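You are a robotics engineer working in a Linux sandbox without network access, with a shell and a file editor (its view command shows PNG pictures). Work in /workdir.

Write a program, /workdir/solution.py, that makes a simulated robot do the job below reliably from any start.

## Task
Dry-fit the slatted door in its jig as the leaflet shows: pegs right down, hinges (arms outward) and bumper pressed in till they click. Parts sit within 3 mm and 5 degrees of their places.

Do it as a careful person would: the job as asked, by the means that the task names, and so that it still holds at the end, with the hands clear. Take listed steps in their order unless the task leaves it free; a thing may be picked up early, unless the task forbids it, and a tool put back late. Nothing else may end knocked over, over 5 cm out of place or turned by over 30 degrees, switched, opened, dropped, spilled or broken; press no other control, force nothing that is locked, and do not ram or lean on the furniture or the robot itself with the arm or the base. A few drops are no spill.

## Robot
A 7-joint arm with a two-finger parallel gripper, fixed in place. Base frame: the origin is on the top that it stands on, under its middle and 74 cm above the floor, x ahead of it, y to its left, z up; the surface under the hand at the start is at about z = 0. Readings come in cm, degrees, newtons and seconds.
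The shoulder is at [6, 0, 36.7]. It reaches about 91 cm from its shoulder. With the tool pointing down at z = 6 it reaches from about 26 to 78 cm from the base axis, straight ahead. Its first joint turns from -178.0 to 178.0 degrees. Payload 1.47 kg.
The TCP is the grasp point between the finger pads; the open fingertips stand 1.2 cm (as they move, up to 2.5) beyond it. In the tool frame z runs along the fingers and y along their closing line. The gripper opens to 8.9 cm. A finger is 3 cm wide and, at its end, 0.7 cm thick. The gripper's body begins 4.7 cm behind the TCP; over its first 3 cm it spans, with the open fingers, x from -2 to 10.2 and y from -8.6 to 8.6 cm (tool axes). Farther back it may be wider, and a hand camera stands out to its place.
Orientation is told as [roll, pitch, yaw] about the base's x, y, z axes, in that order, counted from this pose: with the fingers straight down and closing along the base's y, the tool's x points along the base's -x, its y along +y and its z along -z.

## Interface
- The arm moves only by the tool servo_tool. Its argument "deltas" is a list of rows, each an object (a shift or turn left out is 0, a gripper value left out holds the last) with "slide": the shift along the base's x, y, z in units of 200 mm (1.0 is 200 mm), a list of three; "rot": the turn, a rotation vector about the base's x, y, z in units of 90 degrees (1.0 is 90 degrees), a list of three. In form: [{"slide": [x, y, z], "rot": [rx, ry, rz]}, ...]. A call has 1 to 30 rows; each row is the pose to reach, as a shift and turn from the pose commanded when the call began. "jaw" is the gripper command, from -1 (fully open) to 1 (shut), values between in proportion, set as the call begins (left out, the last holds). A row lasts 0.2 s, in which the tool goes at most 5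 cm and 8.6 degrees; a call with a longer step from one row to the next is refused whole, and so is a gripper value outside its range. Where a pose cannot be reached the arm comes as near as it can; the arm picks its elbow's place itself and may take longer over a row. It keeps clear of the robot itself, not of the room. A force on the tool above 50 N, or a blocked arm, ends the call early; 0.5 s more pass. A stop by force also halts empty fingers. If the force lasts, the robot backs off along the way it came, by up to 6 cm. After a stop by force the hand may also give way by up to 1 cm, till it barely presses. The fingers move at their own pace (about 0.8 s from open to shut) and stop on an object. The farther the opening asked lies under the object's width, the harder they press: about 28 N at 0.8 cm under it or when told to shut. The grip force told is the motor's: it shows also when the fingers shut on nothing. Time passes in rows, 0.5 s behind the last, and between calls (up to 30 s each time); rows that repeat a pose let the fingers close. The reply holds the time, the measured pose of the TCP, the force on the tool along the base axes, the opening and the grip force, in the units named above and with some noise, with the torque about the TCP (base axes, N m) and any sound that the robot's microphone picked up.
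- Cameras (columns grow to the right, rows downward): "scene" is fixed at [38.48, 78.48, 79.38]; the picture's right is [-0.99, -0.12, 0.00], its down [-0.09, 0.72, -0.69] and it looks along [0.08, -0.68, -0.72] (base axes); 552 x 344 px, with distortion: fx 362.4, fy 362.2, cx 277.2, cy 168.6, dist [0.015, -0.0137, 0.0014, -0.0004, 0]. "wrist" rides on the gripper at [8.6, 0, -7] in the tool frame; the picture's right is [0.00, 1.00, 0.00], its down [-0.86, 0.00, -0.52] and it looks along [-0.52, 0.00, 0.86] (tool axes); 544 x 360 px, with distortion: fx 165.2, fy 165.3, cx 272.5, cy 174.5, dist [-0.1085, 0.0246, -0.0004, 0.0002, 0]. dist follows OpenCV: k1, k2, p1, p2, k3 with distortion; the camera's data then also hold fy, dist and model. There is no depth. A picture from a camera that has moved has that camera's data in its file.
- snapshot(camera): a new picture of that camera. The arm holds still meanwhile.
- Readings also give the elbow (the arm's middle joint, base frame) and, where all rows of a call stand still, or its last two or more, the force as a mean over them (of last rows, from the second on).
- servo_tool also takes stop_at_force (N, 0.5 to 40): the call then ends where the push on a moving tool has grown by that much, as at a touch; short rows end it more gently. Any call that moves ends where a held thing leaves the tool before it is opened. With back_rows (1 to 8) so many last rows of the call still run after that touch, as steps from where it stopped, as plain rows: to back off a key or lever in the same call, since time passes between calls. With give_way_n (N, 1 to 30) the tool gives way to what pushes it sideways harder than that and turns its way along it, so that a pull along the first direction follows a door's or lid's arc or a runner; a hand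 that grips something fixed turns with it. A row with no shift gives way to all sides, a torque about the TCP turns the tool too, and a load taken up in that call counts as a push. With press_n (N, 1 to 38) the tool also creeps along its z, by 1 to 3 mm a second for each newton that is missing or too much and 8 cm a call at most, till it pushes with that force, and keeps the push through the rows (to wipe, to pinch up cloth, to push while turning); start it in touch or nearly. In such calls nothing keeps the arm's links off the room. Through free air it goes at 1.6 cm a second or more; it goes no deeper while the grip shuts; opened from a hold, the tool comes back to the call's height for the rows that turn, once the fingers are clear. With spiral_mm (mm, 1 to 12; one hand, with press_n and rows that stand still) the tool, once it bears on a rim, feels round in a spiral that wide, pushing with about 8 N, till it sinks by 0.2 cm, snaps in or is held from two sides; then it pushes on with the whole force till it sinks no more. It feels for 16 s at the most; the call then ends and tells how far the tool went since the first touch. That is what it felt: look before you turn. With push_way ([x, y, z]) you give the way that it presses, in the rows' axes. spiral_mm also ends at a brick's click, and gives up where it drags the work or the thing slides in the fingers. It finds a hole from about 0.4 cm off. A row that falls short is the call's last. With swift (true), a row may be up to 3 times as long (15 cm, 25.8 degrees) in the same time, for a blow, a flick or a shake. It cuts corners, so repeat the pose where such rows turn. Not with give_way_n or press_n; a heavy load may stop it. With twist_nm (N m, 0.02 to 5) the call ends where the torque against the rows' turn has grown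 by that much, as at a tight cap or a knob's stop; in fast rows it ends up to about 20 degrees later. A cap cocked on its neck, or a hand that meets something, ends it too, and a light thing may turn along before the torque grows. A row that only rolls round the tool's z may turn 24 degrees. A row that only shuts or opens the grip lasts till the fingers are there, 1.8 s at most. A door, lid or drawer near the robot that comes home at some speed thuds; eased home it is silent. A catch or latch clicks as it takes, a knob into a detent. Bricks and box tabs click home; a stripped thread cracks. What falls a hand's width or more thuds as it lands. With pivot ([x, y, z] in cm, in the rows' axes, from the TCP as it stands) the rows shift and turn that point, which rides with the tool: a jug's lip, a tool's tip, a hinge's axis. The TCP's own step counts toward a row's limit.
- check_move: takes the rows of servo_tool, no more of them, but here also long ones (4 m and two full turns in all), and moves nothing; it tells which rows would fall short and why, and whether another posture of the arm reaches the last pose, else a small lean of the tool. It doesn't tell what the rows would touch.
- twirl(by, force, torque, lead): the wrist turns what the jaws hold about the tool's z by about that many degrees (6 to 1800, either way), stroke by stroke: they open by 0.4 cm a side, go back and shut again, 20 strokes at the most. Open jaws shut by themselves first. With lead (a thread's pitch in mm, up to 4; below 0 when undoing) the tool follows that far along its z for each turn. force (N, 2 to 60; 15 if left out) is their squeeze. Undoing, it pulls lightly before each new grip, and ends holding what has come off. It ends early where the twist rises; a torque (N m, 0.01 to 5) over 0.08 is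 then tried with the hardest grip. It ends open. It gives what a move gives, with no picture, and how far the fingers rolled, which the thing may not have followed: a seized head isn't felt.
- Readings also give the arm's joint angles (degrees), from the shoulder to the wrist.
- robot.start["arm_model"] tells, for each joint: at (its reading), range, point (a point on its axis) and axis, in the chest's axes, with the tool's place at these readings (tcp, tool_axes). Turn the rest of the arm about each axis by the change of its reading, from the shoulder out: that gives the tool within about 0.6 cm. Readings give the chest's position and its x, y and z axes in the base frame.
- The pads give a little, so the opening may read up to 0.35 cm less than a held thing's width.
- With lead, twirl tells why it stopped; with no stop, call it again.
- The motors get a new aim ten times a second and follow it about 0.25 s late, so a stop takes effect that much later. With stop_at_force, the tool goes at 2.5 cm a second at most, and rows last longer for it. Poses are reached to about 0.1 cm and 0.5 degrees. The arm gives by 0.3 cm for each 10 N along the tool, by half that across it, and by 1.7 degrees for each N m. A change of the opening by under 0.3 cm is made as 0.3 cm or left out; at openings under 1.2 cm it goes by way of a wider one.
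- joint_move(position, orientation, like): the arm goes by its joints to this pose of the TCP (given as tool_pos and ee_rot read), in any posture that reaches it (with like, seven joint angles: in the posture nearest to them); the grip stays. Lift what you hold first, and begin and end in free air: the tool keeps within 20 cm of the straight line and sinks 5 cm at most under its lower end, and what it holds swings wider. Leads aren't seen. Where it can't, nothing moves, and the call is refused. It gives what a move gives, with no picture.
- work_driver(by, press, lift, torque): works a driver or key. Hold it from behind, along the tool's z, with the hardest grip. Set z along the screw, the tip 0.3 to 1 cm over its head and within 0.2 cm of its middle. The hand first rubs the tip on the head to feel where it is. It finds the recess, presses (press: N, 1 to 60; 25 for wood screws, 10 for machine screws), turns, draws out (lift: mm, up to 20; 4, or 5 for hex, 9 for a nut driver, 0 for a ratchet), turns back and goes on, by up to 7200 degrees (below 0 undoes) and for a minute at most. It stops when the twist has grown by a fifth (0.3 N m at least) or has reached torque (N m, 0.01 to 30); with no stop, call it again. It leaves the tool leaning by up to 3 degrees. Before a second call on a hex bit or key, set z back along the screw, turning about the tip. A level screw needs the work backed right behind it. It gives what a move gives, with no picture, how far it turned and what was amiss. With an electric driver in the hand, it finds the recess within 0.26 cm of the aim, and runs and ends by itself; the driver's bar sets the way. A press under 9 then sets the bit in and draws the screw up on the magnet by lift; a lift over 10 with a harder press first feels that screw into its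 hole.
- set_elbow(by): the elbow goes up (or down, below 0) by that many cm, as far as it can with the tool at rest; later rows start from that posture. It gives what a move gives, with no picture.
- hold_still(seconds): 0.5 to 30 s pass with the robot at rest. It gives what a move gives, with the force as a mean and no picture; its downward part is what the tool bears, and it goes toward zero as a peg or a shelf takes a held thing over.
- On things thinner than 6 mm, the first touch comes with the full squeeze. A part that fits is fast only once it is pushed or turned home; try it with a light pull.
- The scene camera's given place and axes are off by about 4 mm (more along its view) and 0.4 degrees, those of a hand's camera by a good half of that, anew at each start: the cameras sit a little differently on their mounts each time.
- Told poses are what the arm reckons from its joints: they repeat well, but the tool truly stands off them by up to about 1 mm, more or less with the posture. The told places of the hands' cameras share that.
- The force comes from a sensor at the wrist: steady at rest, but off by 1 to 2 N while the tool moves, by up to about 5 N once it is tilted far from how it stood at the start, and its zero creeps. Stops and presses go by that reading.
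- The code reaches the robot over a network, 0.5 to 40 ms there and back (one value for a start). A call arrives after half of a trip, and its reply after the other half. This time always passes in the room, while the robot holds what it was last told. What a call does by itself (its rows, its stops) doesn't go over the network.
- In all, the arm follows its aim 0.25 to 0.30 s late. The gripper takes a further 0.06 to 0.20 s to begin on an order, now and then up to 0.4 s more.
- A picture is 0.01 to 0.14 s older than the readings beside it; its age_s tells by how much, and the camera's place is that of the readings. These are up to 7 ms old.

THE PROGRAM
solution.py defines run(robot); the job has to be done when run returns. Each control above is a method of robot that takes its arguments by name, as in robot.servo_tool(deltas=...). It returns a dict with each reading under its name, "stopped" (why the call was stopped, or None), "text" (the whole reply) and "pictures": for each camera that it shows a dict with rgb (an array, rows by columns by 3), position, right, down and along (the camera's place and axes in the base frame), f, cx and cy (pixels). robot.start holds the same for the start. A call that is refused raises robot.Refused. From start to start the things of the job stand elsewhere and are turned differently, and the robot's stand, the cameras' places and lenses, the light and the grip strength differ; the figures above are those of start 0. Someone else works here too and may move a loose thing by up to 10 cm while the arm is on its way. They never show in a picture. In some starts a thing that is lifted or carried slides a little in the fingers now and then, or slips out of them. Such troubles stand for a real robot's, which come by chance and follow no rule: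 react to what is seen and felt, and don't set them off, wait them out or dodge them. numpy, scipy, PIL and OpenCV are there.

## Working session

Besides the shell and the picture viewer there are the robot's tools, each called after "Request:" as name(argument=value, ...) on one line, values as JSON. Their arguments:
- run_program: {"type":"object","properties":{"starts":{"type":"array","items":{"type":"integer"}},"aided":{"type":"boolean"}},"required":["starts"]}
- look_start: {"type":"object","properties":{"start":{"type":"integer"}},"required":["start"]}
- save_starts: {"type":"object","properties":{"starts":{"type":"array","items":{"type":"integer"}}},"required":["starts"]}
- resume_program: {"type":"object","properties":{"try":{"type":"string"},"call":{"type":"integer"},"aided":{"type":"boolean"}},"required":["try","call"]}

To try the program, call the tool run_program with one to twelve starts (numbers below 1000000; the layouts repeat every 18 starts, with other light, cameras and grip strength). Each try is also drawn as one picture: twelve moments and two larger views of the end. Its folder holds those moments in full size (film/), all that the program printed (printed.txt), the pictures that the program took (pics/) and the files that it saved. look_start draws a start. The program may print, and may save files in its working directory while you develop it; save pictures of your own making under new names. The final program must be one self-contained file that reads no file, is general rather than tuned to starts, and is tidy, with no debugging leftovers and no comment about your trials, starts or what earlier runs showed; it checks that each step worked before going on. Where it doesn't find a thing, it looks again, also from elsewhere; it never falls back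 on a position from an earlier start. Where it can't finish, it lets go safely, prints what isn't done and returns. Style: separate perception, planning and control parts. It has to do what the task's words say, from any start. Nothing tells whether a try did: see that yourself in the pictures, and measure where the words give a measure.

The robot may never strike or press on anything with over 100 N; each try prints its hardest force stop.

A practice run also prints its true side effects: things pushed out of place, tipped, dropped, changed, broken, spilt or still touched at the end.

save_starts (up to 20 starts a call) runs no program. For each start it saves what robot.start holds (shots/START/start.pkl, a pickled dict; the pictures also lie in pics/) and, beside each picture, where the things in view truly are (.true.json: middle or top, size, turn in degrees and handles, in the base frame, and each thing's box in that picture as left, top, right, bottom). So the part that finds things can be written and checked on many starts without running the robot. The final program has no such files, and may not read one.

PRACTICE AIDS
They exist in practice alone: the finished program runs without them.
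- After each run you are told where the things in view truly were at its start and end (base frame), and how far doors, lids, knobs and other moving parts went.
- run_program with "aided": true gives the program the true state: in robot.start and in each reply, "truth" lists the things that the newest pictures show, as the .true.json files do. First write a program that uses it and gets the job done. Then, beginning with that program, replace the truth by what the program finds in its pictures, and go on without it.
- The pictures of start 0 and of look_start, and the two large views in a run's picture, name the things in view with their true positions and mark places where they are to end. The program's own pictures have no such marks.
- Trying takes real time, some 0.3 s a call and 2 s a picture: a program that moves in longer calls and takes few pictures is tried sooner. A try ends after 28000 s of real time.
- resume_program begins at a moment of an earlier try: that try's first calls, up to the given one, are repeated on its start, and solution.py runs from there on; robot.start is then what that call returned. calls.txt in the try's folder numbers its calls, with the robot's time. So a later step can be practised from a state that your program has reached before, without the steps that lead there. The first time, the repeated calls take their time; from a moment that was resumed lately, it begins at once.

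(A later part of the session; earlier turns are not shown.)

```bash
cd /workdir; cat src/30_bench.py
```

```text
# ======================================================================================
# Perception: the kinds of parts, their seats in the jig, and what is on the bench
# ======================================================================================

# Stretches of the bench in the jig's frame: x0, x1, y0, y1.
FRAME_SIDE, SLAT_SIDE, JIG_TOP = (-60, -14, -20, 18), (14, 56, -24, 19), (-14, 14, -24, 20)


def resting(shape, attitude):
    """The shape in this attitude on the ground, with its middle over the origin."""
    x, y, _ = apply(attitude, shape.middle)
    return shift(-x, -y, -apply(attitude, shape.cloud)[:, 2].min()) @ attitude


def lying(shape, roll, middle):
    """The shape on its side, rolled about its z axis, with its middle as low as it gets."""
    poses = (resting(shape, turn(Y, tilt) @ turn(Z, roll)) for tilt in range(72, 109, 3))
    return min(poses, key=lambda pose: apply(pose, middle)[2])


class Kind:
    """A kind of part. It is sought in its sockets on the slat board, then in its rests, spun in steps;
    a sighting counts from the score trust on. entry is how far above its seat it may first touch."""

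    def __init__(self, name, shape, count, home, rests, spin, trust, entry, sockets=()):
        self.name, self.shape, self.count, self.home = name, shape, count, home
        self.rests = [resting(shape, rest) for rest in rests]
        self.beds = [rest for rest in self.rests[1:] if 70 < lean(rest[:3, 2]) < 92]
        self.spin, self.trust, self.entry, self.sockets = spin, trust, entry, sockets
        self.is_small = bool(sockets)


HINGE_STILES = Kind("hinge stile", HINGE_STILE, 1, FRAME_SIDE, [UPRIGHT], 2, 0.38, 0.62)
BUMPER_STILES = Kind("bumper stile", BUMPER_STILE, 1, FRAME_SIDE, [UPRIGHT], 2, 0.38, 0.62)
RAILS = Kind("rail", RAIL, 2, FRAME_SIDE, [UPRIGHT], 2, 0.4, 0.9)
SLATS = Kind("slat", SLAT, 5, SLAT_SIDE, [UPRIGHT], 3, 0.42, 1.2)
PEGS = Kind("peg", PEG, 4, SLAT_SIDE, [UPRIGHT, turn(Y, 90)], 12, 0.28, 1.8,
            [shift(x, -4.5, 3.0) for x in (-10, -6, -2, 2)])
HINGES = Kind("hinge", HINGE, 2, SLAT_SIDE,
              [UPRIGHT] + [lying(HINGE, roll, (-0.2, 0, 1.8)) for roll in range(0, 360, 30)], 10, 0.36, 0.95,
              [shift(x, -11.5, 2.5) for x in (-7.5, 1.5)])
BUMPERS = Kind("bumper", BUMPER, 1, SLAT_SIDE, [turn(Y, tilt) for tilt in (0, 63, 90, 180)], 20, 0.3, 0.9,
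               [shift(9, -11.5, 2.5)])
KINDS = (HINGE_STILES, BUMPER_STILES, RAILS, SLATS, PEGS, HINGES, BUMPERS)
LOOKALIKES = {HINGE_STILES: BUMPER_STILE, BUMPER_STILES: HINGE_STILE}


class Part(Body):
    """A part as last seen. A vague one has been seen from too far to tell how it lies."""

    def __init__(self, kind, pose):
        super().__init__(kind.shape, pose)
        self.kind, self.score, self.seat = kind, 0.0, None
        self.is_level = self.is_vague = False

    @property
    def middle(self):
        return apply(self.pose, self.shape.middle)


class Seat:
    """Where a part belongs in the jig. It follows its bearers: (seat, spot in the jig's frame)."""

    def __init__(self, kind, drawn, bearers=()):
        self.kind, self.drawn, self.bearers = kind, drawn, bearers
        self.part, self.clicked = None, False

    @property
    def is_open(self):
        return not self.part and all(seat.part for seat, _ in self.bearers)

    def pose(self, jig):
        step = np.zeros(6)
        if self.bearers and all(seat.part for seat, _ in self.bearers):
            drawn = np.array([spot for _, spot in self.bearers], float)
            truly = np.array([apply(inverse(jig.pose) @ seat.part.pose @ inverse(seat.drawn), spot)
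                              for seat, spot in self.bearers])
            step[:2] = (truly - drawn).mean(0)[:2]
            if not self.kind.shape.is_round:
                step[5] = np.radians(wrap(heading(truly[1] - truly[0]) - heading(drawn[1] - drawn[0])))
        return jig.pose @ moved(self.drawn, step)

    def holds(self, part, jig):
        """Whether the part, as last seen, sits here. A small one may still stand proud."""
        pose = self.pose(jig)
        if not self.kind.is_small:
            return part.shape.apart(part.pose, pose) < 0.4
        spun = abs(np.degrees(difference(part.pose, pose)[5]))
        return part.shape.apart(part.pose, pose) < 0.7 and (part.shape.is_round or spun < 3.5)

    def book(self, part, jig):
        pose = self.pose(jig)
        twin = min(part.shape.twins, key=lambda twin: gap(part.pose @ twin, pose)[1])
        part.pose, part.seat, self.part = pose if self.kind.is_small else part.pose @ twin, self, part

    def clear(self):
        self.part.seat = self.part = None


def leaflet_steps():
    """The seats in the leaflet's order."""
    left = Seat(HINGE_STILES, shift(-9.5, 0, 2.9))
    right = Seat(BUMPER_STILES, shift(9.5, 0, 2.9) @ HALF_TURN)
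    rails = {y: Seat(RAILS, shift(0, y, 2.9), [(left, (-9.5, y, 2.9)), (right, (9.5, y, 2.9))])
             for y in (13.75, -13.75)}
    pegs = [Seat(PEGS, shift(x, y, 3.8), [(stile, (x, y, 2.9)), (rails[y], (x, y, 3.8))])
            for y in rails for x, stile in ((-9.5, left), (9.5, right))]
    slats = [Seat(SLATS, shift(0, y, 3.18), [(left, (-7.5, y, 3.8)), (right, (7.5, y, 3.8))]) for y in SLAT_ROWS]
    hinges = [Seat(HINGES, shift(-10.2, y, 3.8), [(left, (-10.2, y + end, 3.8)) for end in (-1, 1)])
              for y in (7.8, -7.8)]
    bumper = Seat(BUMPERS, shift(10.1, 0, 3.8), [(right, (10.1, 0, 3.8))])
    return [left, right, *rails.values(), *pegs, *slats, *hinges, bumper]


class Bench:
    """The jig, the boards and the parts, as last seen. origin is where the jig stood at first."""

    def __init__(self):
        self.stand, self.jig, self.boards, self.parts = Body(ROBOT_STAND, np.eye(4)), None, [], []
        self.seats, self.origin, self.jig_in_doubt = leaflet_steps(), None, False

    @property
    def fixtures(self):
        return [self.jig, *self.boards]

    @property
    def bodies(self):
        return [self.stand, *self.fixtures, *self.parts]

    @property
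    def door(self):
        """The wooden parts that are in their seats."""
        return [part for part in self.parts if part.seat and not part.kind.is_small]

    @property
    def landmarks(self):
        """What stands still and shows sharp edges."""
        return [body for body in self.fixtures if body.shape is not FRAME_BOARD] + self.door

    def sockets(self, kind):
        """The poses at which something holds a part of the kind: on the slat board, and in the jig."""
        return ([board.pose @ socket for board in self.boards if board.shape is SLAT_BOARD for socket in kind.sockets]
                + [seat.pose(self.jig) for seat in self.seats if seat.kind is kind and seat.is_open])

    def at(self, x, y, z=0.0):
        return apply(self.jig.pose, (x, y, z))

    def around(self, point, reach):
        """The stretch of the bench within reach of a point."""
        x, y, _ = apply(inverse(self.jig.pose), point)
        return x - reach, x + reach, y - reach, y + reach

    def loose(self, kind):
        return [part for part in self.parts if part.kind is kind and not part.seat]

    def missing(self, kind):
        return kind.count - sum(part.kind is kind for part in self.parts)

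    def room(self, points, but=()):
        """How far each point stays from the table, the leaflet (it leans back behind the jig) and all else."""
        _, y, z = apply(inverse(self.origin), points).T
        result = np.minimum(z, np.maximum((21.8 - y) * 0.866 + z * 0.5, z - 27))
        middle = points.mean(0)
        reach = np.linalg.norm(points - middle, axis=1).max() + 3
        for body in self.bodies:
            if body not in but and body.distance(middle[None], 0)[0] < reach:
                result = np.minimum(result, body.distance(points))
        return result

    def ground(self, spots):
        """The height of what a part would lie on, at these spots in the jig's frame."""
        points = apply(self.jig.pose, np.c_[spots.reshape(-1, 2), np.zeros(spots.size // 2)])
        heights = np.zeros(len(points))
        for height in (1.2, 2.0, 2.55, 3.8):
            for body in self.fixtures + [part for part in self.parts if part.seat]:
                heights[body.distance(points + (height - 0.3) * Z, 0) < 0] = height
        return heights.reshape(spots.shape[:-1])

    def masks(self, views):
        """For each view, the pixels that the known things do not explain. Something may lie on the door."""
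        whole = [part for part in self.parts if part not in self.door]
        return [view.clear(whole, self.fixtures + self.door) for view in views]

    def rate(self, part, views, masks=None):
        """How well the views bear the part out at its pose, from 0 to 1."""
        others = [body for body in self.bodies if body is not part]
        borne = support(part, views, others, masks)
        if part.kind in LOOKALIKES and support(Body(LOOKALIKES[part.kind], part.pose), views, others, masks) > borne:
            return 0.0
        if part.kind is BUMPERS and borne > 0.2:
            borne *= (stands_out(part, views, others) / 0.75) ** 2
        return borne * np.sqrt(colour_match(part, views, others))

    def rests_soundly(self, part):
        """Whether the part lies before the leaflet's stand, and neither floats nor sticks in something."""
        room = self.room(apply(part.pose, part.shape.cloud), [part])
        return apply(inverse(self.origin), part.middle)[1] < 19 and room.min() < 0.5 and np.mean(room < -0.3) < 0.1

    def level(self, part, views):
        """Sets the part squarely on what is under it, in one of its rests, if the views fit that as well."""
        part.pose = max((part.pose @ twin for twin in part.shape.twins), key=lambda pose: round(pose[2, 2], 3))
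        local, others = inverse(self.jig.pose) @ part.pose, [body for body in self.bodies if body is not part]
        tilt, (x, y, _) = lean(local[:3, 2]), apply(local, part.shape.middle)
        floor, poses = self.ground(apply(local, part.shape.cloud)[:, :2]).max(), []
        if tilt < 20:
            holes = [inverse(self.jig.pose) @ pose for pose in self.sockets(part.kind)]
            heights = [hole[2, 3] for hole in holes if np.linalg.norm(hole[:3, 3] - local[:3, 3]) < 0.7]
            poses = [frame(local[:3, 0], Z, (*local[:2, 3], [*heights, floor + part.kind.rests[0][2, 3]][0]))]
        elif part.shape.is_round:
            poses = [shift(x, y, floor) @ turn(Z, heading(local[:3, 2])) @ rest for rest in part.kind.rests
                     if abs(lean(rest[:3, 2]) - tilt) < 17]
        best, part.is_level = 0.86 * support(part, views, others), False
        for pose in poses:
            trial = Part(part.kind, self.jig.pose @ pose)
            if abs(trial.middle[2] - part.middle[2]) < (0.6 if tilt < 20 else 0.35):
                fit(trial, views, FLAT, (3, 2), others)
                borne = support(trial, views, others)
                if borne > best:
                    best, part.pose, part.is_level = borne, trial.pose, True

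    def refit(self, part, views, belief=spread(0.3, 0.3, 5, 5)):
        """Follows a known part into new views. Returns whether they show it."""
        before = part.pose
        fit(part, views, FLAT if part.is_level else belief, (4, 3, 2), self.bodies)
        part.score = self.rate(part, views)
        if part.score < 0.9 * part.kind.trust:
            part.pose = before
        return part.pose is not before

    def jig_support(self, views):
        """How well the views bear out the jig together with the door in it."""
        bodies = [self.jig, *self.door]
        weights = [sum(len(view.outline(body, self.bodies)[0]) for view in views) + 1e-3 for body in bodies]
        return np.average([support(body, views, self.bodies) for body in bodies], weights=weights)

    def follow_jig(self, views):
        """Sets the jig, and the parts in it, to where the views show it."""
        def put(pose):
            carry([self.jig, *(part for part in self.parts if part.seat)], pose)

        def settle(pose):
            put(pose)
            fit(self.jig, views, spread(1.5, 1e-4, 1e-4, 4), (5, 3, 2), self.bodies,
                [part for part in self.parts if part.seat])
            return self.jig_support(views), self.jig.pose

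        before = self.jig.pose
        trials = [settle(before)]
        if trials[0][0] < 0.42:
            jig = find_fixture(JIG, views, before, (-12, 12, -12, 12), np.arange(-30, 31, 2))
            trials += [settle(jig.pose)] if jig else []
        _, pose = max(trials, key=lambda trial: trial[0])
        log('review', [round(float(t[0]), 2) for t in trials], ps(inverse(self.origin) @ pose), '%.2f' % JIG.apart(pose, before))  #dev
        put(pose if JIG.apart(pose, before) > 0.18 else before)
        for view in views:
            register(view, self.landmarks, self.bodies)
        for part in self.door:
            fit(part, views, spread(0.03, 0.01, 0.02, 0.2), (3, 2), self.bodies)
        for seat in self.seats:
            if seat.part and seat.kind.is_small:
                seat.part.pose = seat.pose(self.jig)
        self.jig_in_doubt = False

    def candidates(self, kind, views, limits, count, close=False):
        """The likeliest parts of a kind in a stretch, besides the known ones; best first.
        Close up they may be several poses of one thing."""
        def apart(pose, other):
            if close:
                return shape.apart(pose, other) > min(2.5, 0.5 * shape.radius)
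            return np.linalg.norm(apply(pose, shape.middle) - apply(other, shape.middle)) > min(3, shape.radius)

        shape = kind.shape
        chart = Chart(views, self.masks(views), self.jig.pose, limits, 0.1 + 0.6 * shape.step, shape.radius)
        spins = np.arange(0, 180 if len(shape.twins) > 1 else 360, kind.spin)
        found = []
        for _, pose in chart.search(shape, kind.rests, spins, count, apart, self.ground):
            part = Part(kind, pose)
            fit(part, views, spread(1, 0.5, 10, 10), (4, 3, 2), self.bodies)
            if self.rests_soundly(part):
                part.score, part.is_vague = self.rate(part, views, chart.masks), kind.is_small and not close
                found.append(part)
        return sorted(found, key=lambda part: -part.score)

    def polish(self, part, views):
        """Fits a part afresh from poses around its own, for as long as that improves it."""
        about, masks = shift(*part.shape.middle), self.masks(views)
        if part.shape.is_round:
            nudges = [turn(axis, angle) for axis in (X, Y) for angle in either_way(20, 90)]
            nudges += [turn(X, 180), shift(z=0.3), shift(z=-0.3)]
        else:
            nudges = [turn(axis, angle) for axis, size in ((X, 8), (Y, 8), (Z, 12), (Z, 24)) for angle in (size, -size)]
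        nudges = [about @ nudge @ inverse(about) for nudge in nudges]
        for _ in range(4):
            trials = [Part(part.kind, part.pose @ nudge) for nudge in [UPRIGHT, *nudges]]
            for trial in trials:
                fit(trial, views, spread(1, 1, 20, 20), (6, 4, 3, 2), self.bodies)
                trial.score = self.rate(trial, views, masks) * self.rests_soundly(trial)
            best = max(trials, key=lambda trial: trial.score)
            if best.score < part.score + 0.01:
                return
            part.pose, part.score = best.pose, best.score

    def in_sockets(self, kind, views):
        """The parts of a kind that the views show standing in their sockets."""
        found = []
        for socket in self.sockets(kind):
            part = Part(kind, socket)
            if all(np.linalg.norm(other.middle - part.middle) > 1 for other in self.parts):
                fit(part, views, spread(0.08, 0.02, 0.03, 5), (3, 2), self.bodies)
                part.score = self.rate(part, views)
                found.append(part)
        return found

    def best_near(self, kind, views, point, reach):
        """The likeliest poses of a part of the kind that close views show around a point; best first."""
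        held = [part for part in self.in_sockets(kind, views) if np.linalg.norm(part.middle - point) < reach]
        found = self.candidates(kind, views, self.around(point, reach), 16 if kind.is_small else 6, reach < 6)
        if all(part.score < 1.6 * kind.trust for part in held + found):
            for part in found[:3]:
                self.polish(part, views)
        return sorted(held + found, key=lambda part: -part.score)

    def adopt(self, found, views, share=1.0):
        """Takes in, while any are missing, the found parts that score this share of their trust."""
        new = []
        for part in found:
            alone = all(other.distance(apply(part.pose, part.shape.cloud)).min() > -0.25
                        and np.linalg.norm(other.middle - part.middle) > 0.8 for other in self.parts if not other.seat)
            if self.missing(part.kind) and part.score > share * part.kind.trust and alone:
                self.level(part, views)
                self.parts.append(part)
                new.append(part)
        return new

    def adopt_neighbours(self, part, views):
        """Takes in the missing small parts that close views of a part show beside it."""
        for kind in KINDS:
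            if kind.is_small and self.missing(kind):
                self.adopt(self.best_near(kind, views, part.middle, 5.9)[:1], views, 1.15)
```

```bash
cd /workdir; cat src/65_scout.py; cat src/12_parts.py
```

```text
# ======================================================================================
# Control: going about and looking
# ======================================================================================

# Places in the jig's frame to look at, and from how high, for each side of the bench.
STATIONS = {FRAME_SIDE: [(-24, 3, 22), (-28, -3, 22), (-40, 3, 22), (-42, -3, 22)],
            SLAT_SIDE: [(28, 6, 20), (32, 4, 20), (22, -10, 16), (22, -14, 16), (36, -14, 16), (36, -10, 16)],
            JIG_TOP: [(0, 8, 20), (0, -10, 20), (0, -2, 22)]}


class Scout:
    """Takes the hand about, and keeps the bench up to date with what its camera shows."""

    def __init__(self, arm, bench, planner):
        self.arm, self.bench, self.planner = arm, bench, planner

    def travel(self, goal, part=None):
        """Takes the tool to the goal, clear of everything; part is in the hand."""
        arm, joints = self.arm, self.planner.kinematics.posture(goal)
        if joints is None:
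            raise Setback("a pose is out of reach")
        held, grip = part and inverse(arm.aim) @ part.pose, arm.opening
        elbow = self.planner.kinematics.chain(joints)[1][3, 2]
        twisting = max(lean(-end[:3, 2]) for end in (arm.aim, goal)) > 35 and gap(arm.aim, goal)[1] > 25
        for attempt in range(3):
            if twisting or attempt:
                self._swing(goal if attempt < 2 else None, joints)
            if part:
                part.pose = arm.aim @ held
            path = self.planner.path(arm.joints, arm.aim, goal, joints, arm.opening, part)
            arrived = arm.opening > grip - 0.6 and arm.follow(path, 2.5 if part else 3.5)
            if part and (arm.opening < grip - 0.6 or "left the tool" in str(arm.stopped)):
                raise Setback(f"the {part.kind.name} slipped out")
            if arrived and arm.elbow < elbow - 5:
                arm.raise_elbow()
                log('elbow', arm.joints.round(), joints.round(), arm.elbow, elbow)  #dev
            if arrived and (part or arm.elbow > elbow - 15 and np.abs(arm.joints - joints)[4:].max() < 90):
                return
            log('travel trouble', arrived, arm.stopped, arm.joints.round(), joints.round())  #dev
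        raise Setback("the arm did not get there")

    def _swing(self, goal=None, posture=None):
        """Rises, and goes by the joints to high over the goal, near its posture, or else to over the jig."""
        arm, kinematics = self.arm, self.planner.kinematics
        arm.follow(self.planner.ascent(arm.aim, 24))
        middle = self.bench.at(0, -6, 32)
        home = tool_pose(middle, heading(-kinematics.outward(middle)))
        ends = [(home, kinematics.posture(home))]
        if goal is not None:
            above = self.planner.ascent(goal, 22)[-1]
            ends = [(above, kinematics.solve(above, posture)), (above, kinematics.posture(above)), *ends]
        for end, joints in ends:
            if joints is not None and kinematics.slack(joints) > -8 and arm.repose(end, joints):
                return
            log('no swing', joints, arm.stopped)  #dev

    def view(self):
        view = self.arm.view()
        register(view, self.bench.landmarks, self.bench.bodies)
        return view

    def look(self, point, height, earlier=(), take=None):
        """A new view of a point, unlike the earlier ones, in a list; empty if there is no way to it."""
        tool = self.planner.lookout(point, height, self.arm.aim, earlier)
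        if tool is None:
            return []
        if self.arm.opening < 8:
            self.arm.grip(FULLY_OPEN)
        self.travel(tool)
        return [(take or self.view)()]

    def tour(self, side, take=None):
        views = []
        for x, y, height in STATIONS[side]:
            views += self.look(self.bench.at(x, y, 2), height, views[-1:], take)
        return views

    def find_jig(self):
        """Finds the jig in the scene camera's picture; if the arm is in the way, it moves aside."""
        arm = self.arm
        arm.line(raised(arm.aim, max(0, 36 - arm.aim[2, 3])))
        for swing in (0, 35, -70):
            arm.line(turn(Z, swing) @ arm.aim)
            view = arm.view("scene")
            jig = find_fixture(JIG, [view], np.eye(4), (-20, 85, -75, 75), np.arange(0, 360, 4), 0.8)
            log('jig in scene', jig and ps(jig.pose), jig and '%.2f %.2f' % (support(jig, [view]), colour_match(jig, [view])))  #dev
            if jig and support(jig, [view]) > 0.35 and colour_match(jig, [view]) > 0.4:
                self.bench.jig, self.bench.origin = jig, jig.pose
                return
        raise Setback("the jig is not to be seen")

    def survey(self):
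        """Finds the jig, the boards and the parts, and how the hand's camera sits and tints."""
        bench, mount, views, sightings = self.bench, self.arm.mounts["wrist"], [], []
        self.find_jig()
        self._swing()
        for _ in range(3):
            views += self.look(bench.at(0, 0, 2), 22, views, self.arm.view)
        for view in views:
            jig = find_fixture(JIG, [view], bench.jig.pose, (-6, 6, -6, 6), np.arange(-4, 5))
            if jig:
                fit(jig, [view], spread(1, 0.5, 0.6, 2), (5, 3, 2))
                log('jig seen', ps(jig.pose), '%.2f %.2f' % (support(jig, [view]), colour_match(jig, [view])))  #dev
                if support(jig, [view]) > 0.35:
                    sightings.append((view, bench.jig, measure_edges(view, jig, [], 2)))
        if len(sightings) < 2:
            raise Setback("the jig is not where it seemed")
        calibrate(mount, [bench.jig], sightings, (60, 30, 10, 5, 3, 1, 1))
        pad = apply(bench.jig.pose, patch(-6, 6, -10, 10, 2.6))
        mount.grey = np.median(np.concatenate([tint(colours_at(view, pad[view.sees(pad)])) for view in views]), axis=0)
        toured = self._find_boards()
        for reach in (4, 2):
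            sightings = [(view, body, measure_edges(view, body, bench.bodies, reach))
                         for view in sum(toured.values(), views) for body in bench.landmarks]
            calibrate(mount, bench.landmarks, sightings, (2, 1, 0.7))
        bench.origin = bench.jig.pose
        self._find_parts(toured)

    def review(self):
        """Looks the jig over, in case it has been shifted. Returns the views."""
        views = self.tour(JIG_TOP, self.arm.view)
        self.bench.follow_jig(views)
        return views

    def survey_again(self):
        """Forgets all that is loose and finds it afresh."""
        self.review()
        self._find_parts(self._find_boards())

    def _find_boards(self):
        """Goes over both sides of the jig and finds the boards. Returns the views of each side."""
        bench, boards, toured = self.bench, [], {}
        for side, shape, x in ((SLAT_SIDE, SLAT_BOARD, 30), (FRAME_SIDE, FRAME_BOARD, -32)):
            toured[side] = self.tour(side, self.arm.view)
            board = find_fixture(shape, toured[side], bench.origin, (x - 11, x + 11, -11, 11), np.arange(-12, 13, 2))
            boards += [board] if board else []
        bench.boards = boards
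        return toured

    def _find_parts(self, toured):
        bench = self.bench
        bench.parts = [part for part in bench.parts if part.seat]
        for view in sum(toured.values(), []):
            register(view, bench.landmarks, bench.bodies)
        for kind in KINDS:
            self._take_stock(kind, toured[kind.home], kind.home)
        report(self)  #dev

    def _take_stock(self, kind, views, limits):
        """Adds the missing parts of a kind that the views show plainly; returns the doubtful sightings."""
        bench = self.bench
        bench.adopt(bench.in_sockets(kind, views), views)
        if not bench.missing(kind):
            return []
        found = bench.candidates(kind, views, limits, 5 + bench.missing(kind))
        log('stock', kind.name, brief(bench, found))  #dev
        sure = bench.adopt(found, views, 1.25 if kind.is_small else 1)
        return [part for part in found if part not in sure and part.score > 0.25 * kind.trust]

    def inspect(self, kind, point, *reaches):
        """Looks closely for a part of the kind, within growing reaches of a point; adds and returns it, or None."""
        bench, views = self.bench, []
        for _ in range(3 if kind.is_small else 2):
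            views += self.look(point, 13 if kind.is_small else 20, views)
        for reach in reaches if views else ():
            found = bench.best_near(kind, views, point, reach)
            log('inspect', kind.name, brief(bench, found[:3]))  #dev
            snap(kind.name, views, found[:1], bench)  #dev
            for part in bench.adopt(found[:1], views):
                if kind.is_small and lean(part.pose[:3, 2]) > 25:
                    bench.adopt_neighbours(part, views)
                return part
        return None

    def find_again(self, part):
        """Forgets where the part was and looks for it around there. Returns it afresh, or None."""
        self.bench.parts.remove(part)
        point = np.minimum(part.middle, (np.inf, np.inf, 5))
        return self.inspect(part.kind, point, *(3.5, 14)[not part.kind.is_small:])

    def search(self, kind):
        """Goes over the whole bench, the kind's own side first, till it has found one more of the kind."""
        for side in sorted(STATIONS, key=lambda side: (side != kind.home, side != JIG_TOP)):
            missing = self.bench.missing(kind)
            doubtful = self._take_stock(kind, self.tour(side), side)
            if self.bench.missing(kind) < missing:
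                return
            for part in doubtful[:4]:
                if self.inspect(kind, part.middle, 3 + 0.3 * kind.shape.radius):
                    return
        raise Setback(f"no {kind.name} is to be seen")


SLAT_ROWS = (-8.35, -4.175, 0.0, 4.175, 8.35)
HALF_TURN = turn(Z, 180)


def stile_shape(holes):
    """A stile with its notches toward +x and its laps open upward."""
    boxes = [(-2.5, 2.5, -16, 16, -0.9, -0.3), (-2.5, 1.5, -11.45, 11.45, -0.3, 0.9),
             (-2.5, 2.5, -16, -11.45, -0.3, 0), (-2.5, 2.5, 11.45, 16, -0.3, 0)]
    ends = np.r_[-11.45, np.add.outer(SLAT_ROWS, (-1.05, 1.05)).ravel(), 11.45]
    boxes += [(1.5, 2.5, a, b, -0.3, 0.9) for a, b in ends.reshape(-1, 2)]
    bores = [(0, y, 0.51, -2, 0) for y in (-13.75, 13.75)] + [(*hole, -0.3, 0.9) for hole in holes]
    return Shape(boxes, bores=bores,
                 paint=[("oak", np.r_[patch(-2, 1, -5, 5, 0.9, 1.5), patch(-1.5, 1.5, -15, 15, 0.3, 3)])])


def jig_shape():
    boxes = [(-14, 14, -18, 18, 0, 2), (-6.92, 6.92, -11.42, 11.42, 2, 2.58)]
    for x, y in itertools.product((-1, 1), repeat=2):
        boxes += [(12.08 * x, 13.62 * x, 8.45 * y, 15 * y, 2, 2.62),
                  (4.45 * x, 11.5 * x, 16.08 * y, 17.58 * y, 2, 2.62)]
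    fences = np.r_[patch(-12.85, -12.85, 9.5, 14, 2.6), patch(-10.5, -5.5, 16.8, 16.8, 2.6)]
    paint = [("red", fences), ("red", fences * (1, -1, 1)), ("grey", patch(-5, 5, -10, 10, 2.6, 4)),
             ("fibre", np.r_[patch(-9.5, -9.5, -14, 14, 2, 3), patch(9.5, 9.5, -14, 14, 2, 3)])]
    return Shape(boxes, paint=paint, step=0.4, floor=0.1)


JIG = jig_shape()
HINGE_STILE = stile_shape([(-0.7, y, 1.32) for y in (-7.8, 7.8)])
BUMPER_STILE = stile_shape([(-0.6, 0, 0.52)])
RAIL = Shape([(-12, 12, -2.25, 2.25, 0, 0.9), (-6.95, 6.95, -2.25, 2.25, -0.9, 0)],
             bores=[(x, 0, 0.51, -2, 0.9) for x in (-9.5, 9.5)],
             paint=[("oak", patch(-11, 11, -1.4, 1.4, 0.9, 2))], twins=[HALF_TURN])
SLAT = Shape([(-7.95, 7.95, -1, 1, -0.58, 0.58)], paint=[("walnut", patch(-7.4, 7.4, -0.5, 0.5, 0.6))],
             twins=[HALF_TURN, turn(X, 180), turn(Y, 180)])
PEG = Shape(rounds=[(0, 0, 0.47, -1.8, 1.8)], paint=[("beech", np.outer(np.linspace(-0.3, 1.6, 6), Z))],
            twins=[turn(X, 180)], step=0.15)
HINGE = Shape([(0.48, 1.83, -2.28, 2.28, 0.02, 0.2), (-1.05, 0.18, -0.62, 0.62, 0.1, 5.03),
               (-1.42, -1.2, -1.54, 1.54, 2.78, 4.42)], [(0, 0, 1.2, -0.95, 0.12)],
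              circles=[((1.13, y, 0.24), Z, 0.31) for y in (-1.73, 1.73)]
              + [((0.28, 0, z), X, 0.33) for z in (2.48, 4.26)],
              paint=[("steel", np.r_[patch(1.2, 1.2, -1.2, 1.2, 0.2, 0.6), [(-0.4, 0, z) for z in (1.5, 3, 4.5, 5)]])],
              step=0.15)
BUMPER = Shape(rounds=[(0, 0, 0.78, 0.02, 0.98), (0, 0, 0.44, -0.86, 0.02)],
               paint=[("black", np.concatenate([patch(-0.3, 0.3, -0.3, 0.3, z, 0.3) for z in (0.35, 0.7)]
                                               + [patch(-0.1, 0.1, -0.1, 0.1, z, 0.2) for z in (-0.65, -0.5, -0.35)]))],
               step=0.12)
SLAT_BOARD = Shape([(-13, 13, -16, 16, 0, 1.2), (-12, 4, -6, -3, 1.2, 2.5), (-11, 12, -14.5, -8.5, 1.2, 2.5)],
                   bores=[(x, -4.5, 0.53, 1.2, 2.5) for x in (-10, -6, -2, 2)]
                   + [(x, -11.5, radius, 1.2, 2.5) for x, radius in ((-7.5, 1.35), (1.5, 1.35), (9, 0.55))],
                   paint=[("green", np.r_[patch(-12, 12, -7.2, -7.2, 1.2, 2), patch(6, 12, -6, -2, 1.2, 2)]),
                          ("fibre", np.r_[patch(-10, 11, -14, -9, 2.5, 3), patch(-11, 3, -5.5, -3.5, 2.5, 2)])],
                   step=0.4, floor=0.1)
FRAME_BOARD = Shape([(-15, 15, -17, 17, 0, 1.2)], paint=[("green", patch(-14, 14, -16, 16, 1.2, 4))],
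                    twins=[HALF_TURN], step=0.4, floor=0.1)
ROBOT_STAND = Solid([(-16, 14, -13, 21.5, 6.5, 10)], [(6, 0, 6.5, 10, 44), (0, 0, 10, 0, 7), (-12, 16, 4, 10, 100)])


class Body:
    """A shape at a pose."""

    def __init__(self, shape, pose):
        self.shape, self.pose = shape, pose

    @property
    def place(self):
        return self.pose[:3, 3]

    def distance(self, points, within=3.0):
        """Each point's distance from the body; told only roughly where it is over within."""
        local = apply(inverse(self.pose), points)
        result = np.maximum(self.shape.low - local, local - self.shape.high).max(1)
        near = result < within
        if near.any():
            result[near] = self.shape.distance(local[near])
        return result

    def hides(self, points, eye):
        back = inverse(self.pose)
        return self.shape.hides(apply(back, points), apply(back, eye))


def finger_reach(opening):
    """How far the fingertips stand beyond the TCP at this opening."""
    return float(np.interp(opening, (0, 1, 2, 3.5, 5, 6, 7, 8, 8.9),
                           (2.43, 2.49, 2.51, 2.46, 2.3, 2.12, 1.88, 1.56, 1.22)))
```

```bash
cd /workdir; cat src/20_view.py; cat dv.py
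```

```text
# ======================================================================================
# Perception: pictures, and fitting shapes to their edges
# ======================================================================================

class Mount:
    """How a camera truly sits, relative to its told pose, and the tint in which it shows grey."""

    def __init__(self):
        self.pose, self.grey = np.eye(4), np.array([0.02, -0.06])


def camera_pose(picture):
    return frame(picture["right"], picture["along"], picture["position"])


def hand_shadow(opening):
    """A solid that covers the hand as its own camera sees it."""
    tip, half = finger_reach(opening), opening / 2
    boxes = [(-4, 3.9, -9, 9, -14, -5.4)]
    for side in (-1, 1):
        boxes += [(-1.65, 1.65, side * (half - 0.08), side * (half + 0.85), tip - 4.5, tip + 0.15),
                  (-1.2, 1.2, side * half, side * (half + 1.45), tip - 4.5, tip - 0.6),
                  (-2, 2, side * min(half - 0.1, 1.5), side * (half + 2.2), -9, tip - 4.6),
                  (-2, 2, side * (half - 0.1), side * (half + 2.2), -9, tip - 3.5),
                  (-2, 2, side * half, side * 9, -9, tip - 4.6)]
    return Solid(boxes)


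class View:
    """A picture with its camera. tool and opening are given for the camera on the hand.
    drift takes the poses that the arm reckoned for this picture to where they truly were."""

    def __init__(self, picture, mount, tool=None, opening=None):
        self.rgb, self.mount, self.tool, self.drift = picture["rgb"], mount, tool, np.eye(4)
        self.told = camera_pose(picture)
        self.focal = np.array([picture["f"], picture.get("fy", picture["f"])])
        self.centre = np.array([picture["cx"], picture["cy"]])
        self.lens = np.array(picture.get("dist", np.zeros(5)), float)
        self.smooth = cv2.GaussianBlur(self.rgb.astype(np.float32), (0, 0), 0.7)
        self.slopes = [cv2.Sobel(self.smooth, -1, i, 1 - i, scale=1 / 8) for i in (1, 0)]
        self.light = cv2.GaussianBlur(self.smooth.mean(2), (0, 0), 2.5) + 40
        self.brightness = float(np.median(self.rgb[::4, ::4]))
        self.shadow = None if tool is None else hand_shadow(opening)

    @property
    def hand(self):
        return self.shadow and Body(self.shadow, self.drift @ self.tool)

    @property
    def pose(self):
        return self.drift @ self.told @ self.mount.pose

    @property
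    def eye(self):
        return self.pose[:3, 3]

    def pixels_of_local(self, local):
        depth = np.maximum(local[..., 2], 1e-3)
        x, y = local[..., 0] / depth, local[..., 1] / depth
        k1, k2, p1, p2, k3 = self.lens
        r2 = np.minimum(x * x + y * y, 50)
        gain = 1 + r2 * (k1 + r2 * (k2 + r2 * k3))
        bent = np.stack([x * gain + 2 * p1 * x * y + p2 * (r2 + 2 * x * x),
                         y * gain + p1 * (r2 + 2 * y * y) + 2 * p2 * x * y], -1)
        return bent * self.focal + self.centre

    def pixels(self, points):
        return self.pixels_of_local(apply(inverse(self.pose), points))

    def inside(self, pixels, margin=4):
        return ((pixels > margin) & (pixels < np.array(self.rgb.shape[1::-1]) - 1 - margin)).all(-1)

    def clear(self, parts=(), fixtures=()):
        """The mask of the pixels that show neither the hand, nor the parts, nor the fixtures' edges."""
        mask = np.zeros(self.rgb.shape[:2], np.uint8)
        mask[2:-2, 2:-2] = 1
        clouds = [apply(self.hand.pose, box_points(box, 1.5)) for box in self.shadow.boxes] if self.hand else []
        for part in parts:
            points = apply(part.pose, part.shape.points + 0.1 * part.shape.out)
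            rank = np.argsort(part.shape.points[:, np.argmax(part.shape.high - part.shape.low)])
            clouds += [points[rank[int(a * len(rank)):int((a + 0.4) * len(rank))]] for a in (0, 0.2, 0.4, 0.6)]
        for cloud in clouds:
            local = apply(inverse(self.pose), cloud)
            pixels = self.pixels_of_local(local[local[:, 2] > 0.4 * np.linalg.norm(local, axis=1)])
            if len(pixels):
                cv2.fillConvexPoly(mask, cv2.convexHull(np.round(pixels).astype(np.int32)), 0)
        for fixture in fixtures:
            points, pixels, normals, _ = self.outline(fixture)
            length = 0.6 * fixture.shape.step * self.focal[0] / np.linalg.norm(points - self.eye, axis=1)
            runs = normals[:, ::-1] * (1, -1) * length[:, None]
            cv2.polylines(mask, np.round(np.stack([pixels - runs, pixels + runs], 1)).astype(np.int32), False, 0, 3)
        return mask

    def sees(self, points, others=()):
        """Whether the points are in the picture and behind neither the hand nor the others."""
        seen = self.inside(self.pixels(points))
        for body in ([self.hand] if self.hand else []) + list(others):
            if seen.any():
                seen[seen] = ~body.hides(points[seen], self.eye)
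        return seen

    def outline(self, body, others=()):
        """The body's visible edge points, their pixels, the edges' normals there and how telling they are."""
        points, along, out, telling = body.shape.edges(apply(inverse(body.pose), self.eye))
        axes = body.pose[:3, :3].T
        points, along, out = apply(body.pose, points), along @ axes, out @ axes
        seen = self.sees(points + 0.06 * out, [other for other in others if other is not body])
        points, along, telling = points[seen], along[seen], telling[seen]
        pixels = self.pixels(points)
        run = self.pixels(points + 0.01 * along) - pixels
        across = np.linalg.norm(run, axis=1) > 0.002 * self.focal[0] / np.linalg.norm(points - self.eye, axis=1)
        return points[across], pixels[across], unit(run[across, ::-1] * (1, -1)), telling[across]

    def contrast(self, pixels, normals, offsets):
        """The strength of edges across the normals, at these offsets from the pixels."""
        spots = (pixels[:, None] + offsets[:, None] * normals[:, None]).astype(np.float32)
        dx, dy = (cv2.remap(slope, spots, None, cv2.INTER_CUBIC) for slope in self.slopes)
        nx, ny = normals[:, 0, None, None], normals[:, 1, None, None]
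        power = ((dx * nx + dy * ny) ** 2 - (dx * ny - dy * nx) ** 2).mean(-1)
        return np.sqrt(np.maximum(power, 0)) / cv2.remap(self.light, pixels[:, None].astype(np.float32), None,
                                                         cv2.INTER_LINEAR, borderMode=cv2.BORDER_REPLICATE)

    def nearest_edges(self, pixels, normals, reach):
        """The offset to the likeliest edge along each normal, and how clear it is (0 to 1)."""
        offsets = np.arange(-reach - 1, reach + 1.01, 0.5)
        strength = self.contrast(pixels, normals, offsets)
        inner = strength[:, 2:-2]
        peaks = (inner >= strength[:, 1:-3]) & (inner > strength[:, 3:-1])
        clear = inner ** 2 / (inner ** 2 + 0.025 ** 2)
        best = (peaks * clear * np.sqrt(inner) * np.exp(-(offsets[2:-2] / reach) ** 2 * 1.5)).argmax(1)
        rows = np.arange(len(pixels))
        before, at, after = (strength[rows, best + k] for k in (0, 2, 4))
        fine = np.clip(0.5 * (before - after) / np.minimum(before - 2 * at + after, -1e-6), -0.5, 0.5)
        return offsets[best + 2] + fine, clear[rows, best] * peaks[rows, best]


def crowded(pixels, normals, span=3.5):
    """Marks edge points that have another edge running alongside, too close to tell apart."""
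    marks = np.zeros(len(pixels), bool)
    i, j = cKDTree(pixels).query_pairs(span + 1, output_type="ndarray").T
    across = np.abs(((pixels[i] - pixels[j]) * normals[i]).sum(1))
    close = (np.abs((normals[i] * normals[j]).sum(1)) > 0.97) & (across > 0.6) & (across < span)
    marks[i[close]] = marks[j[close]] = True
    return marks


def measure_edges(view, body, others, reach):
    """Pairs the body's edges with the picture's: points in the body's frame, normals, targets, weights."""
    points, pixels, normals, telling = view.outline(body, others)
    if len(points) < 3:
        return None
    offsets, weights = view.nearest_edges(pixels, normals, reach)
    weights = weights * np.where(crowded(pixels, normals), 0.15, 1.0) * (telling > 0)
    return apply(inverse(body.pose), points), normals, (pixels * normals).sum(1) + offsets, weights


def edge_errors(view, body, pairs, pivot=None):
    """The pairs' errors in pixels, with their derivatives by the body's and by the camera's steps."""
    points, normals, targets, _ = pairs
    points = apply(body.pose, points)
    local = apply(inverse(view.pose), points)
    at = (view.pixels_of_local(local + 1e-3 * np.r_[np.zeros((1, 3)), np.eye(3)][:, None]) * normals).sum(-1)
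    slope = (at[1:] - at[0]).T / 1e-3
    world = slope @ view.pose[:3, :3].T
    levers = points - (body.place if pivot is None else pivot)
    return targets - at[0], np.c_[world, np.cross(levers, world)], -np.c_[slope, np.cross(local, slope)]


def spread(across, up, tilt, spin):
    """The stiffness of a belief in a pose, from its deviations in cm and degrees."""
    return np.diag(1 / np.array([across, across, up, *np.radians([tilt, tilt, spin])]) ** 2)


def least_squares(terms, scale, stiffness, offset):
    """One robust step. terms are (errors, derivatives, weights); offset is the way gone from the belief."""
    normal, pull = stiffness.copy(), -stiffness @ offset
    for errors, rows, weights in terms:
        weights = weights / (1 + (errors / scale) ** 2) ** 2 * min(1.0, 1 / scale) * 0.5
        normal += rows.T @ (rows * weights[:, None])
        pull += rows.T @ (errors * weights)
    return np.linalg.solve(normal, pull)


def carry(bodies, pose):
    """Takes the first body to the pose, and the others along with it."""
    motion = pose @ inverse(bodies[0].pose)
    for rider in bodies[1:]:
        rider.pose = motion @ rider.pose
    bodies[0].pose = pose


def fit(body, views, belief, reaches=(6, 3, 2), others=(), riders=()):
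    """Moves the body, with what rides on it, till the edges lie on those of the views."""
    start, bodies = body.pose, [body, *riders]
    for reach in reaches:
        found = [(view, each, measure_edges(view, each, others, reach)) for view in views for each in bodies]
        for scale in (0.6 * reach, 0.4 * reach, 0.3 * reach):
            terms = [(*edge_errors(view, each, pairs, body.place)[:2], pairs[3])
                     for view, each, pairs in found if pairs]
            carry(bodies, moved(body.pose, least_squares(terms, scale, belief, difference(body.pose, start))))


def register(view, landmarks, others):
    """Sets the view's drift so that it shows the landmarks where they are known to be."""
    reckoned, offset = view.told @ view.mount.pose, np.zeros(6)
    for reach in (3, 2):
        found = [(body, measure_edges(view, body, others, reach)) for body in landmarks]
        for scale in (0.5 * reach, 0.3 * reach):
            terms = [(*edge_errors(view, body, pairs)[::2], pairs[3]) for body, pairs in found if pairs]
            offset += least_squares(terms, scale, spread(0.03, 0.03, 0.04, 0.04), offset)
            view.drift = reckoned @ twist(offset) @ inverse(reckoned)


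def calibrate(mount, bodies, sightings, scales):
    """Moves the mount, and bodies that stand on the table, to agree with the sightings: (view, body, pairs)."""
    starts = [frame(body.pose[:3, 0], Z, body.place * (1, 1, 0)) for body in bodies] + [np.eye(4)]
    stiffness = block_diag(*[spread(2, 0.04, 0.12, 3)] * len(bodies), spread(0.3, 0.3, 0.3, 0.3))
    for scale in scales:
        terms = []
        for view, body, pairs in sightings:
            if pairs:
                errors, by_body, by_mount = edge_errors(view, body, pairs)
                rows = np.zeros((len(errors), len(starts), 6))
                rows[:, bodies.index(body)], rows[:, -1] = by_body, by_mount
                terms.append((errors, rows.reshape(len(errors), -1), pairs[3]))
        offset = np.concatenate([difference(each.pose, start) for each, start in zip([*bodies, mount], starts)])
        *steps, mount_step = least_squares(terms, scale, stiffness, offset).reshape(-1, 6)
        for body, step in zip(bodies, steps):
            body.pose = moved(body.pose, step)
        mount.pose = mount.pose @ twist(mount_step)


def lengthwise(headings, weights):
    """Marks the edges that run about the commonest way."""
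    commonest = np.degrees(np.angle(np.sum(weights * np.exp(2j * np.radians(headings))))) / 2
    return np.abs(wrap(2 * (headings - commonest))) < 60


def balanced(along, across):
    """One score from those of a shape's lengthwise and other edges: mere parallel lines get little."""
    return along ** 0.6 * across ** 0.4


def support(body, views, others=(), masks=None):
    """The share of the body's edges that the views bear out. Outside the masks an edge proves little."""
    totals, counts = np.zeros(2), np.ones(2)
    for k, view in enumerate(views):
        _, pixels, normals, telling = view.outline(body, others)
        if len(pixels) >= 3:
            offsets, clear = view.nearest_edges(pixels, normals, 2)
            borne = clear * np.exp(-(offsets / 1.3) ** 2)
            if masks:
                columns, rows = np.round(pixels).astype(int).T
                borne = np.where(masks[k][rows, columns], borne, 0.5 * borne)
            along = lengthwise(heading(normals.T), telling)
            groups = np.array([along, ~along]) * telling
            totals, counts = totals + groups @ borne, counts + groups.sum(1)
    return balanced(*(totals / counts))


import glob,json,os,pickle,time,sys
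import dl
from dl import save,loadpic
_src=''.join(open(f).read() for f in sorted(glob.glob('/workdir/src/*.py')))
exec(compile(_src,'src','exec'))
_s,_c=np.sin(np.radians(31.1)),np.cos(np.radians(31.1))
CAM0=frame((0,1,0),(-_s,0,_c),(8.6,0,-7))
def mkview(f,mount,opening=8.9):
    p=loadpic(f)
    if 'scene' in f: return View(p,mount)
    told=frame(p['right'],p['along'],p['position'])
    return View(p,mount,told@inverse(CAM0),opening)
def flat(x,y,z,yaw): return shift(x,y,z)@turn(Z,yaw)
def draw(view,bodies,others=(),s=3,box=None,flip=True,gam=0.8,cols=None):
    im=cv2.resize((255*(view.rgb/255.)**gam).astype(np.uint8),None,fx=s,fy=s,interpolation=cv2.INTER_CUBIC)
    for k,b in enumerate(bodies):
        _,px,_n,_t=view.outline(b,list(bodies)+list(others))
        for u in ((px+.5)*s-.5).round().astype(int): im[u[1]:u[1]+2,u[0]:u[0]+2]=(cols[k] if cols else (0,255,0))
    if box is not None:
        c=view.pixels(np.array(box[0]))*s; h=int(box[1]*s)
        im=cv2.getRectSubPix(im,(2*h,2*h),tuple(np.clip(c,0,np.array(im.shape[1::-1])).round()))
    return im[::-1,::-1] if flip else im
def tile(ims,n):
    ims=list(ims)
    while len(ims)%n: ims.append(ims[0]*0)
    return np.vstack([np.hstack(ims[i:i+n]) for i in range(0,len(ims),n)])
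def ps(p): return '[%.2f %.2f %.2f | %.2f %.2f %.2f]'%(*p[:3,3],*Rotation.from_matrix(p[:3,:3]).as_euler('xyz',degrees=True))
def offs(items,sym=(1,),nmin=25):
    G={}
    for b,Vs,B in items:
      for v in Vs:
        pr=measure_edges(v,b,B,3)
        if pr is None: continue
        e,J,_=edge_errors(v,b,pr); J=J[:,:3]@b.pose[:3,:3]
        d,idx=cKDTree(b.shape.points).query(pr[0])
        for dd,i,ee,j,w in zip(d,idx,e,J,pr[3]):
            a=b.shape.along[i]; p=b.shape.points[i]
            if w<0.3 or dd>1e-6 or np.abs(a).max()<0.9999 or abs(b.shape.out[i]).max()>0.99: continue
            ax=np.abs(a).argmax(); o=[k for k in range(3) if k!=ax]
            sg=np.array([np.sign(p[k]) if k in sym else 1 for k in o])
            G.setdefault(('xyz'[ax],)+tuple(np.round(p[o]*sg,2)),[]).append(np.r_[j[o]*sg,ee])
    for k in sorted(G):
        A=np.array(G[k])
        if len(A)<nmin: continue
        w=np.ones(len(A))
        for _ in range(8):
            x=np.linalg.solve((A[:,:2].T*w)@A[:,:2]+np.eye(2)*50,(A[:,:2].T*w)@A[:,2]); r=A[:,2]-A[:,:2]@x; w=1/(1+(r/.7)**2)
        print('  %s(%.2f,%.2f)->(%.2f,%.2f) n%d'%(k[0],*k[1:],*(np.array(k[1:])+x),len(A)),end='')
    print()
def log(*a): print(*a)
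```

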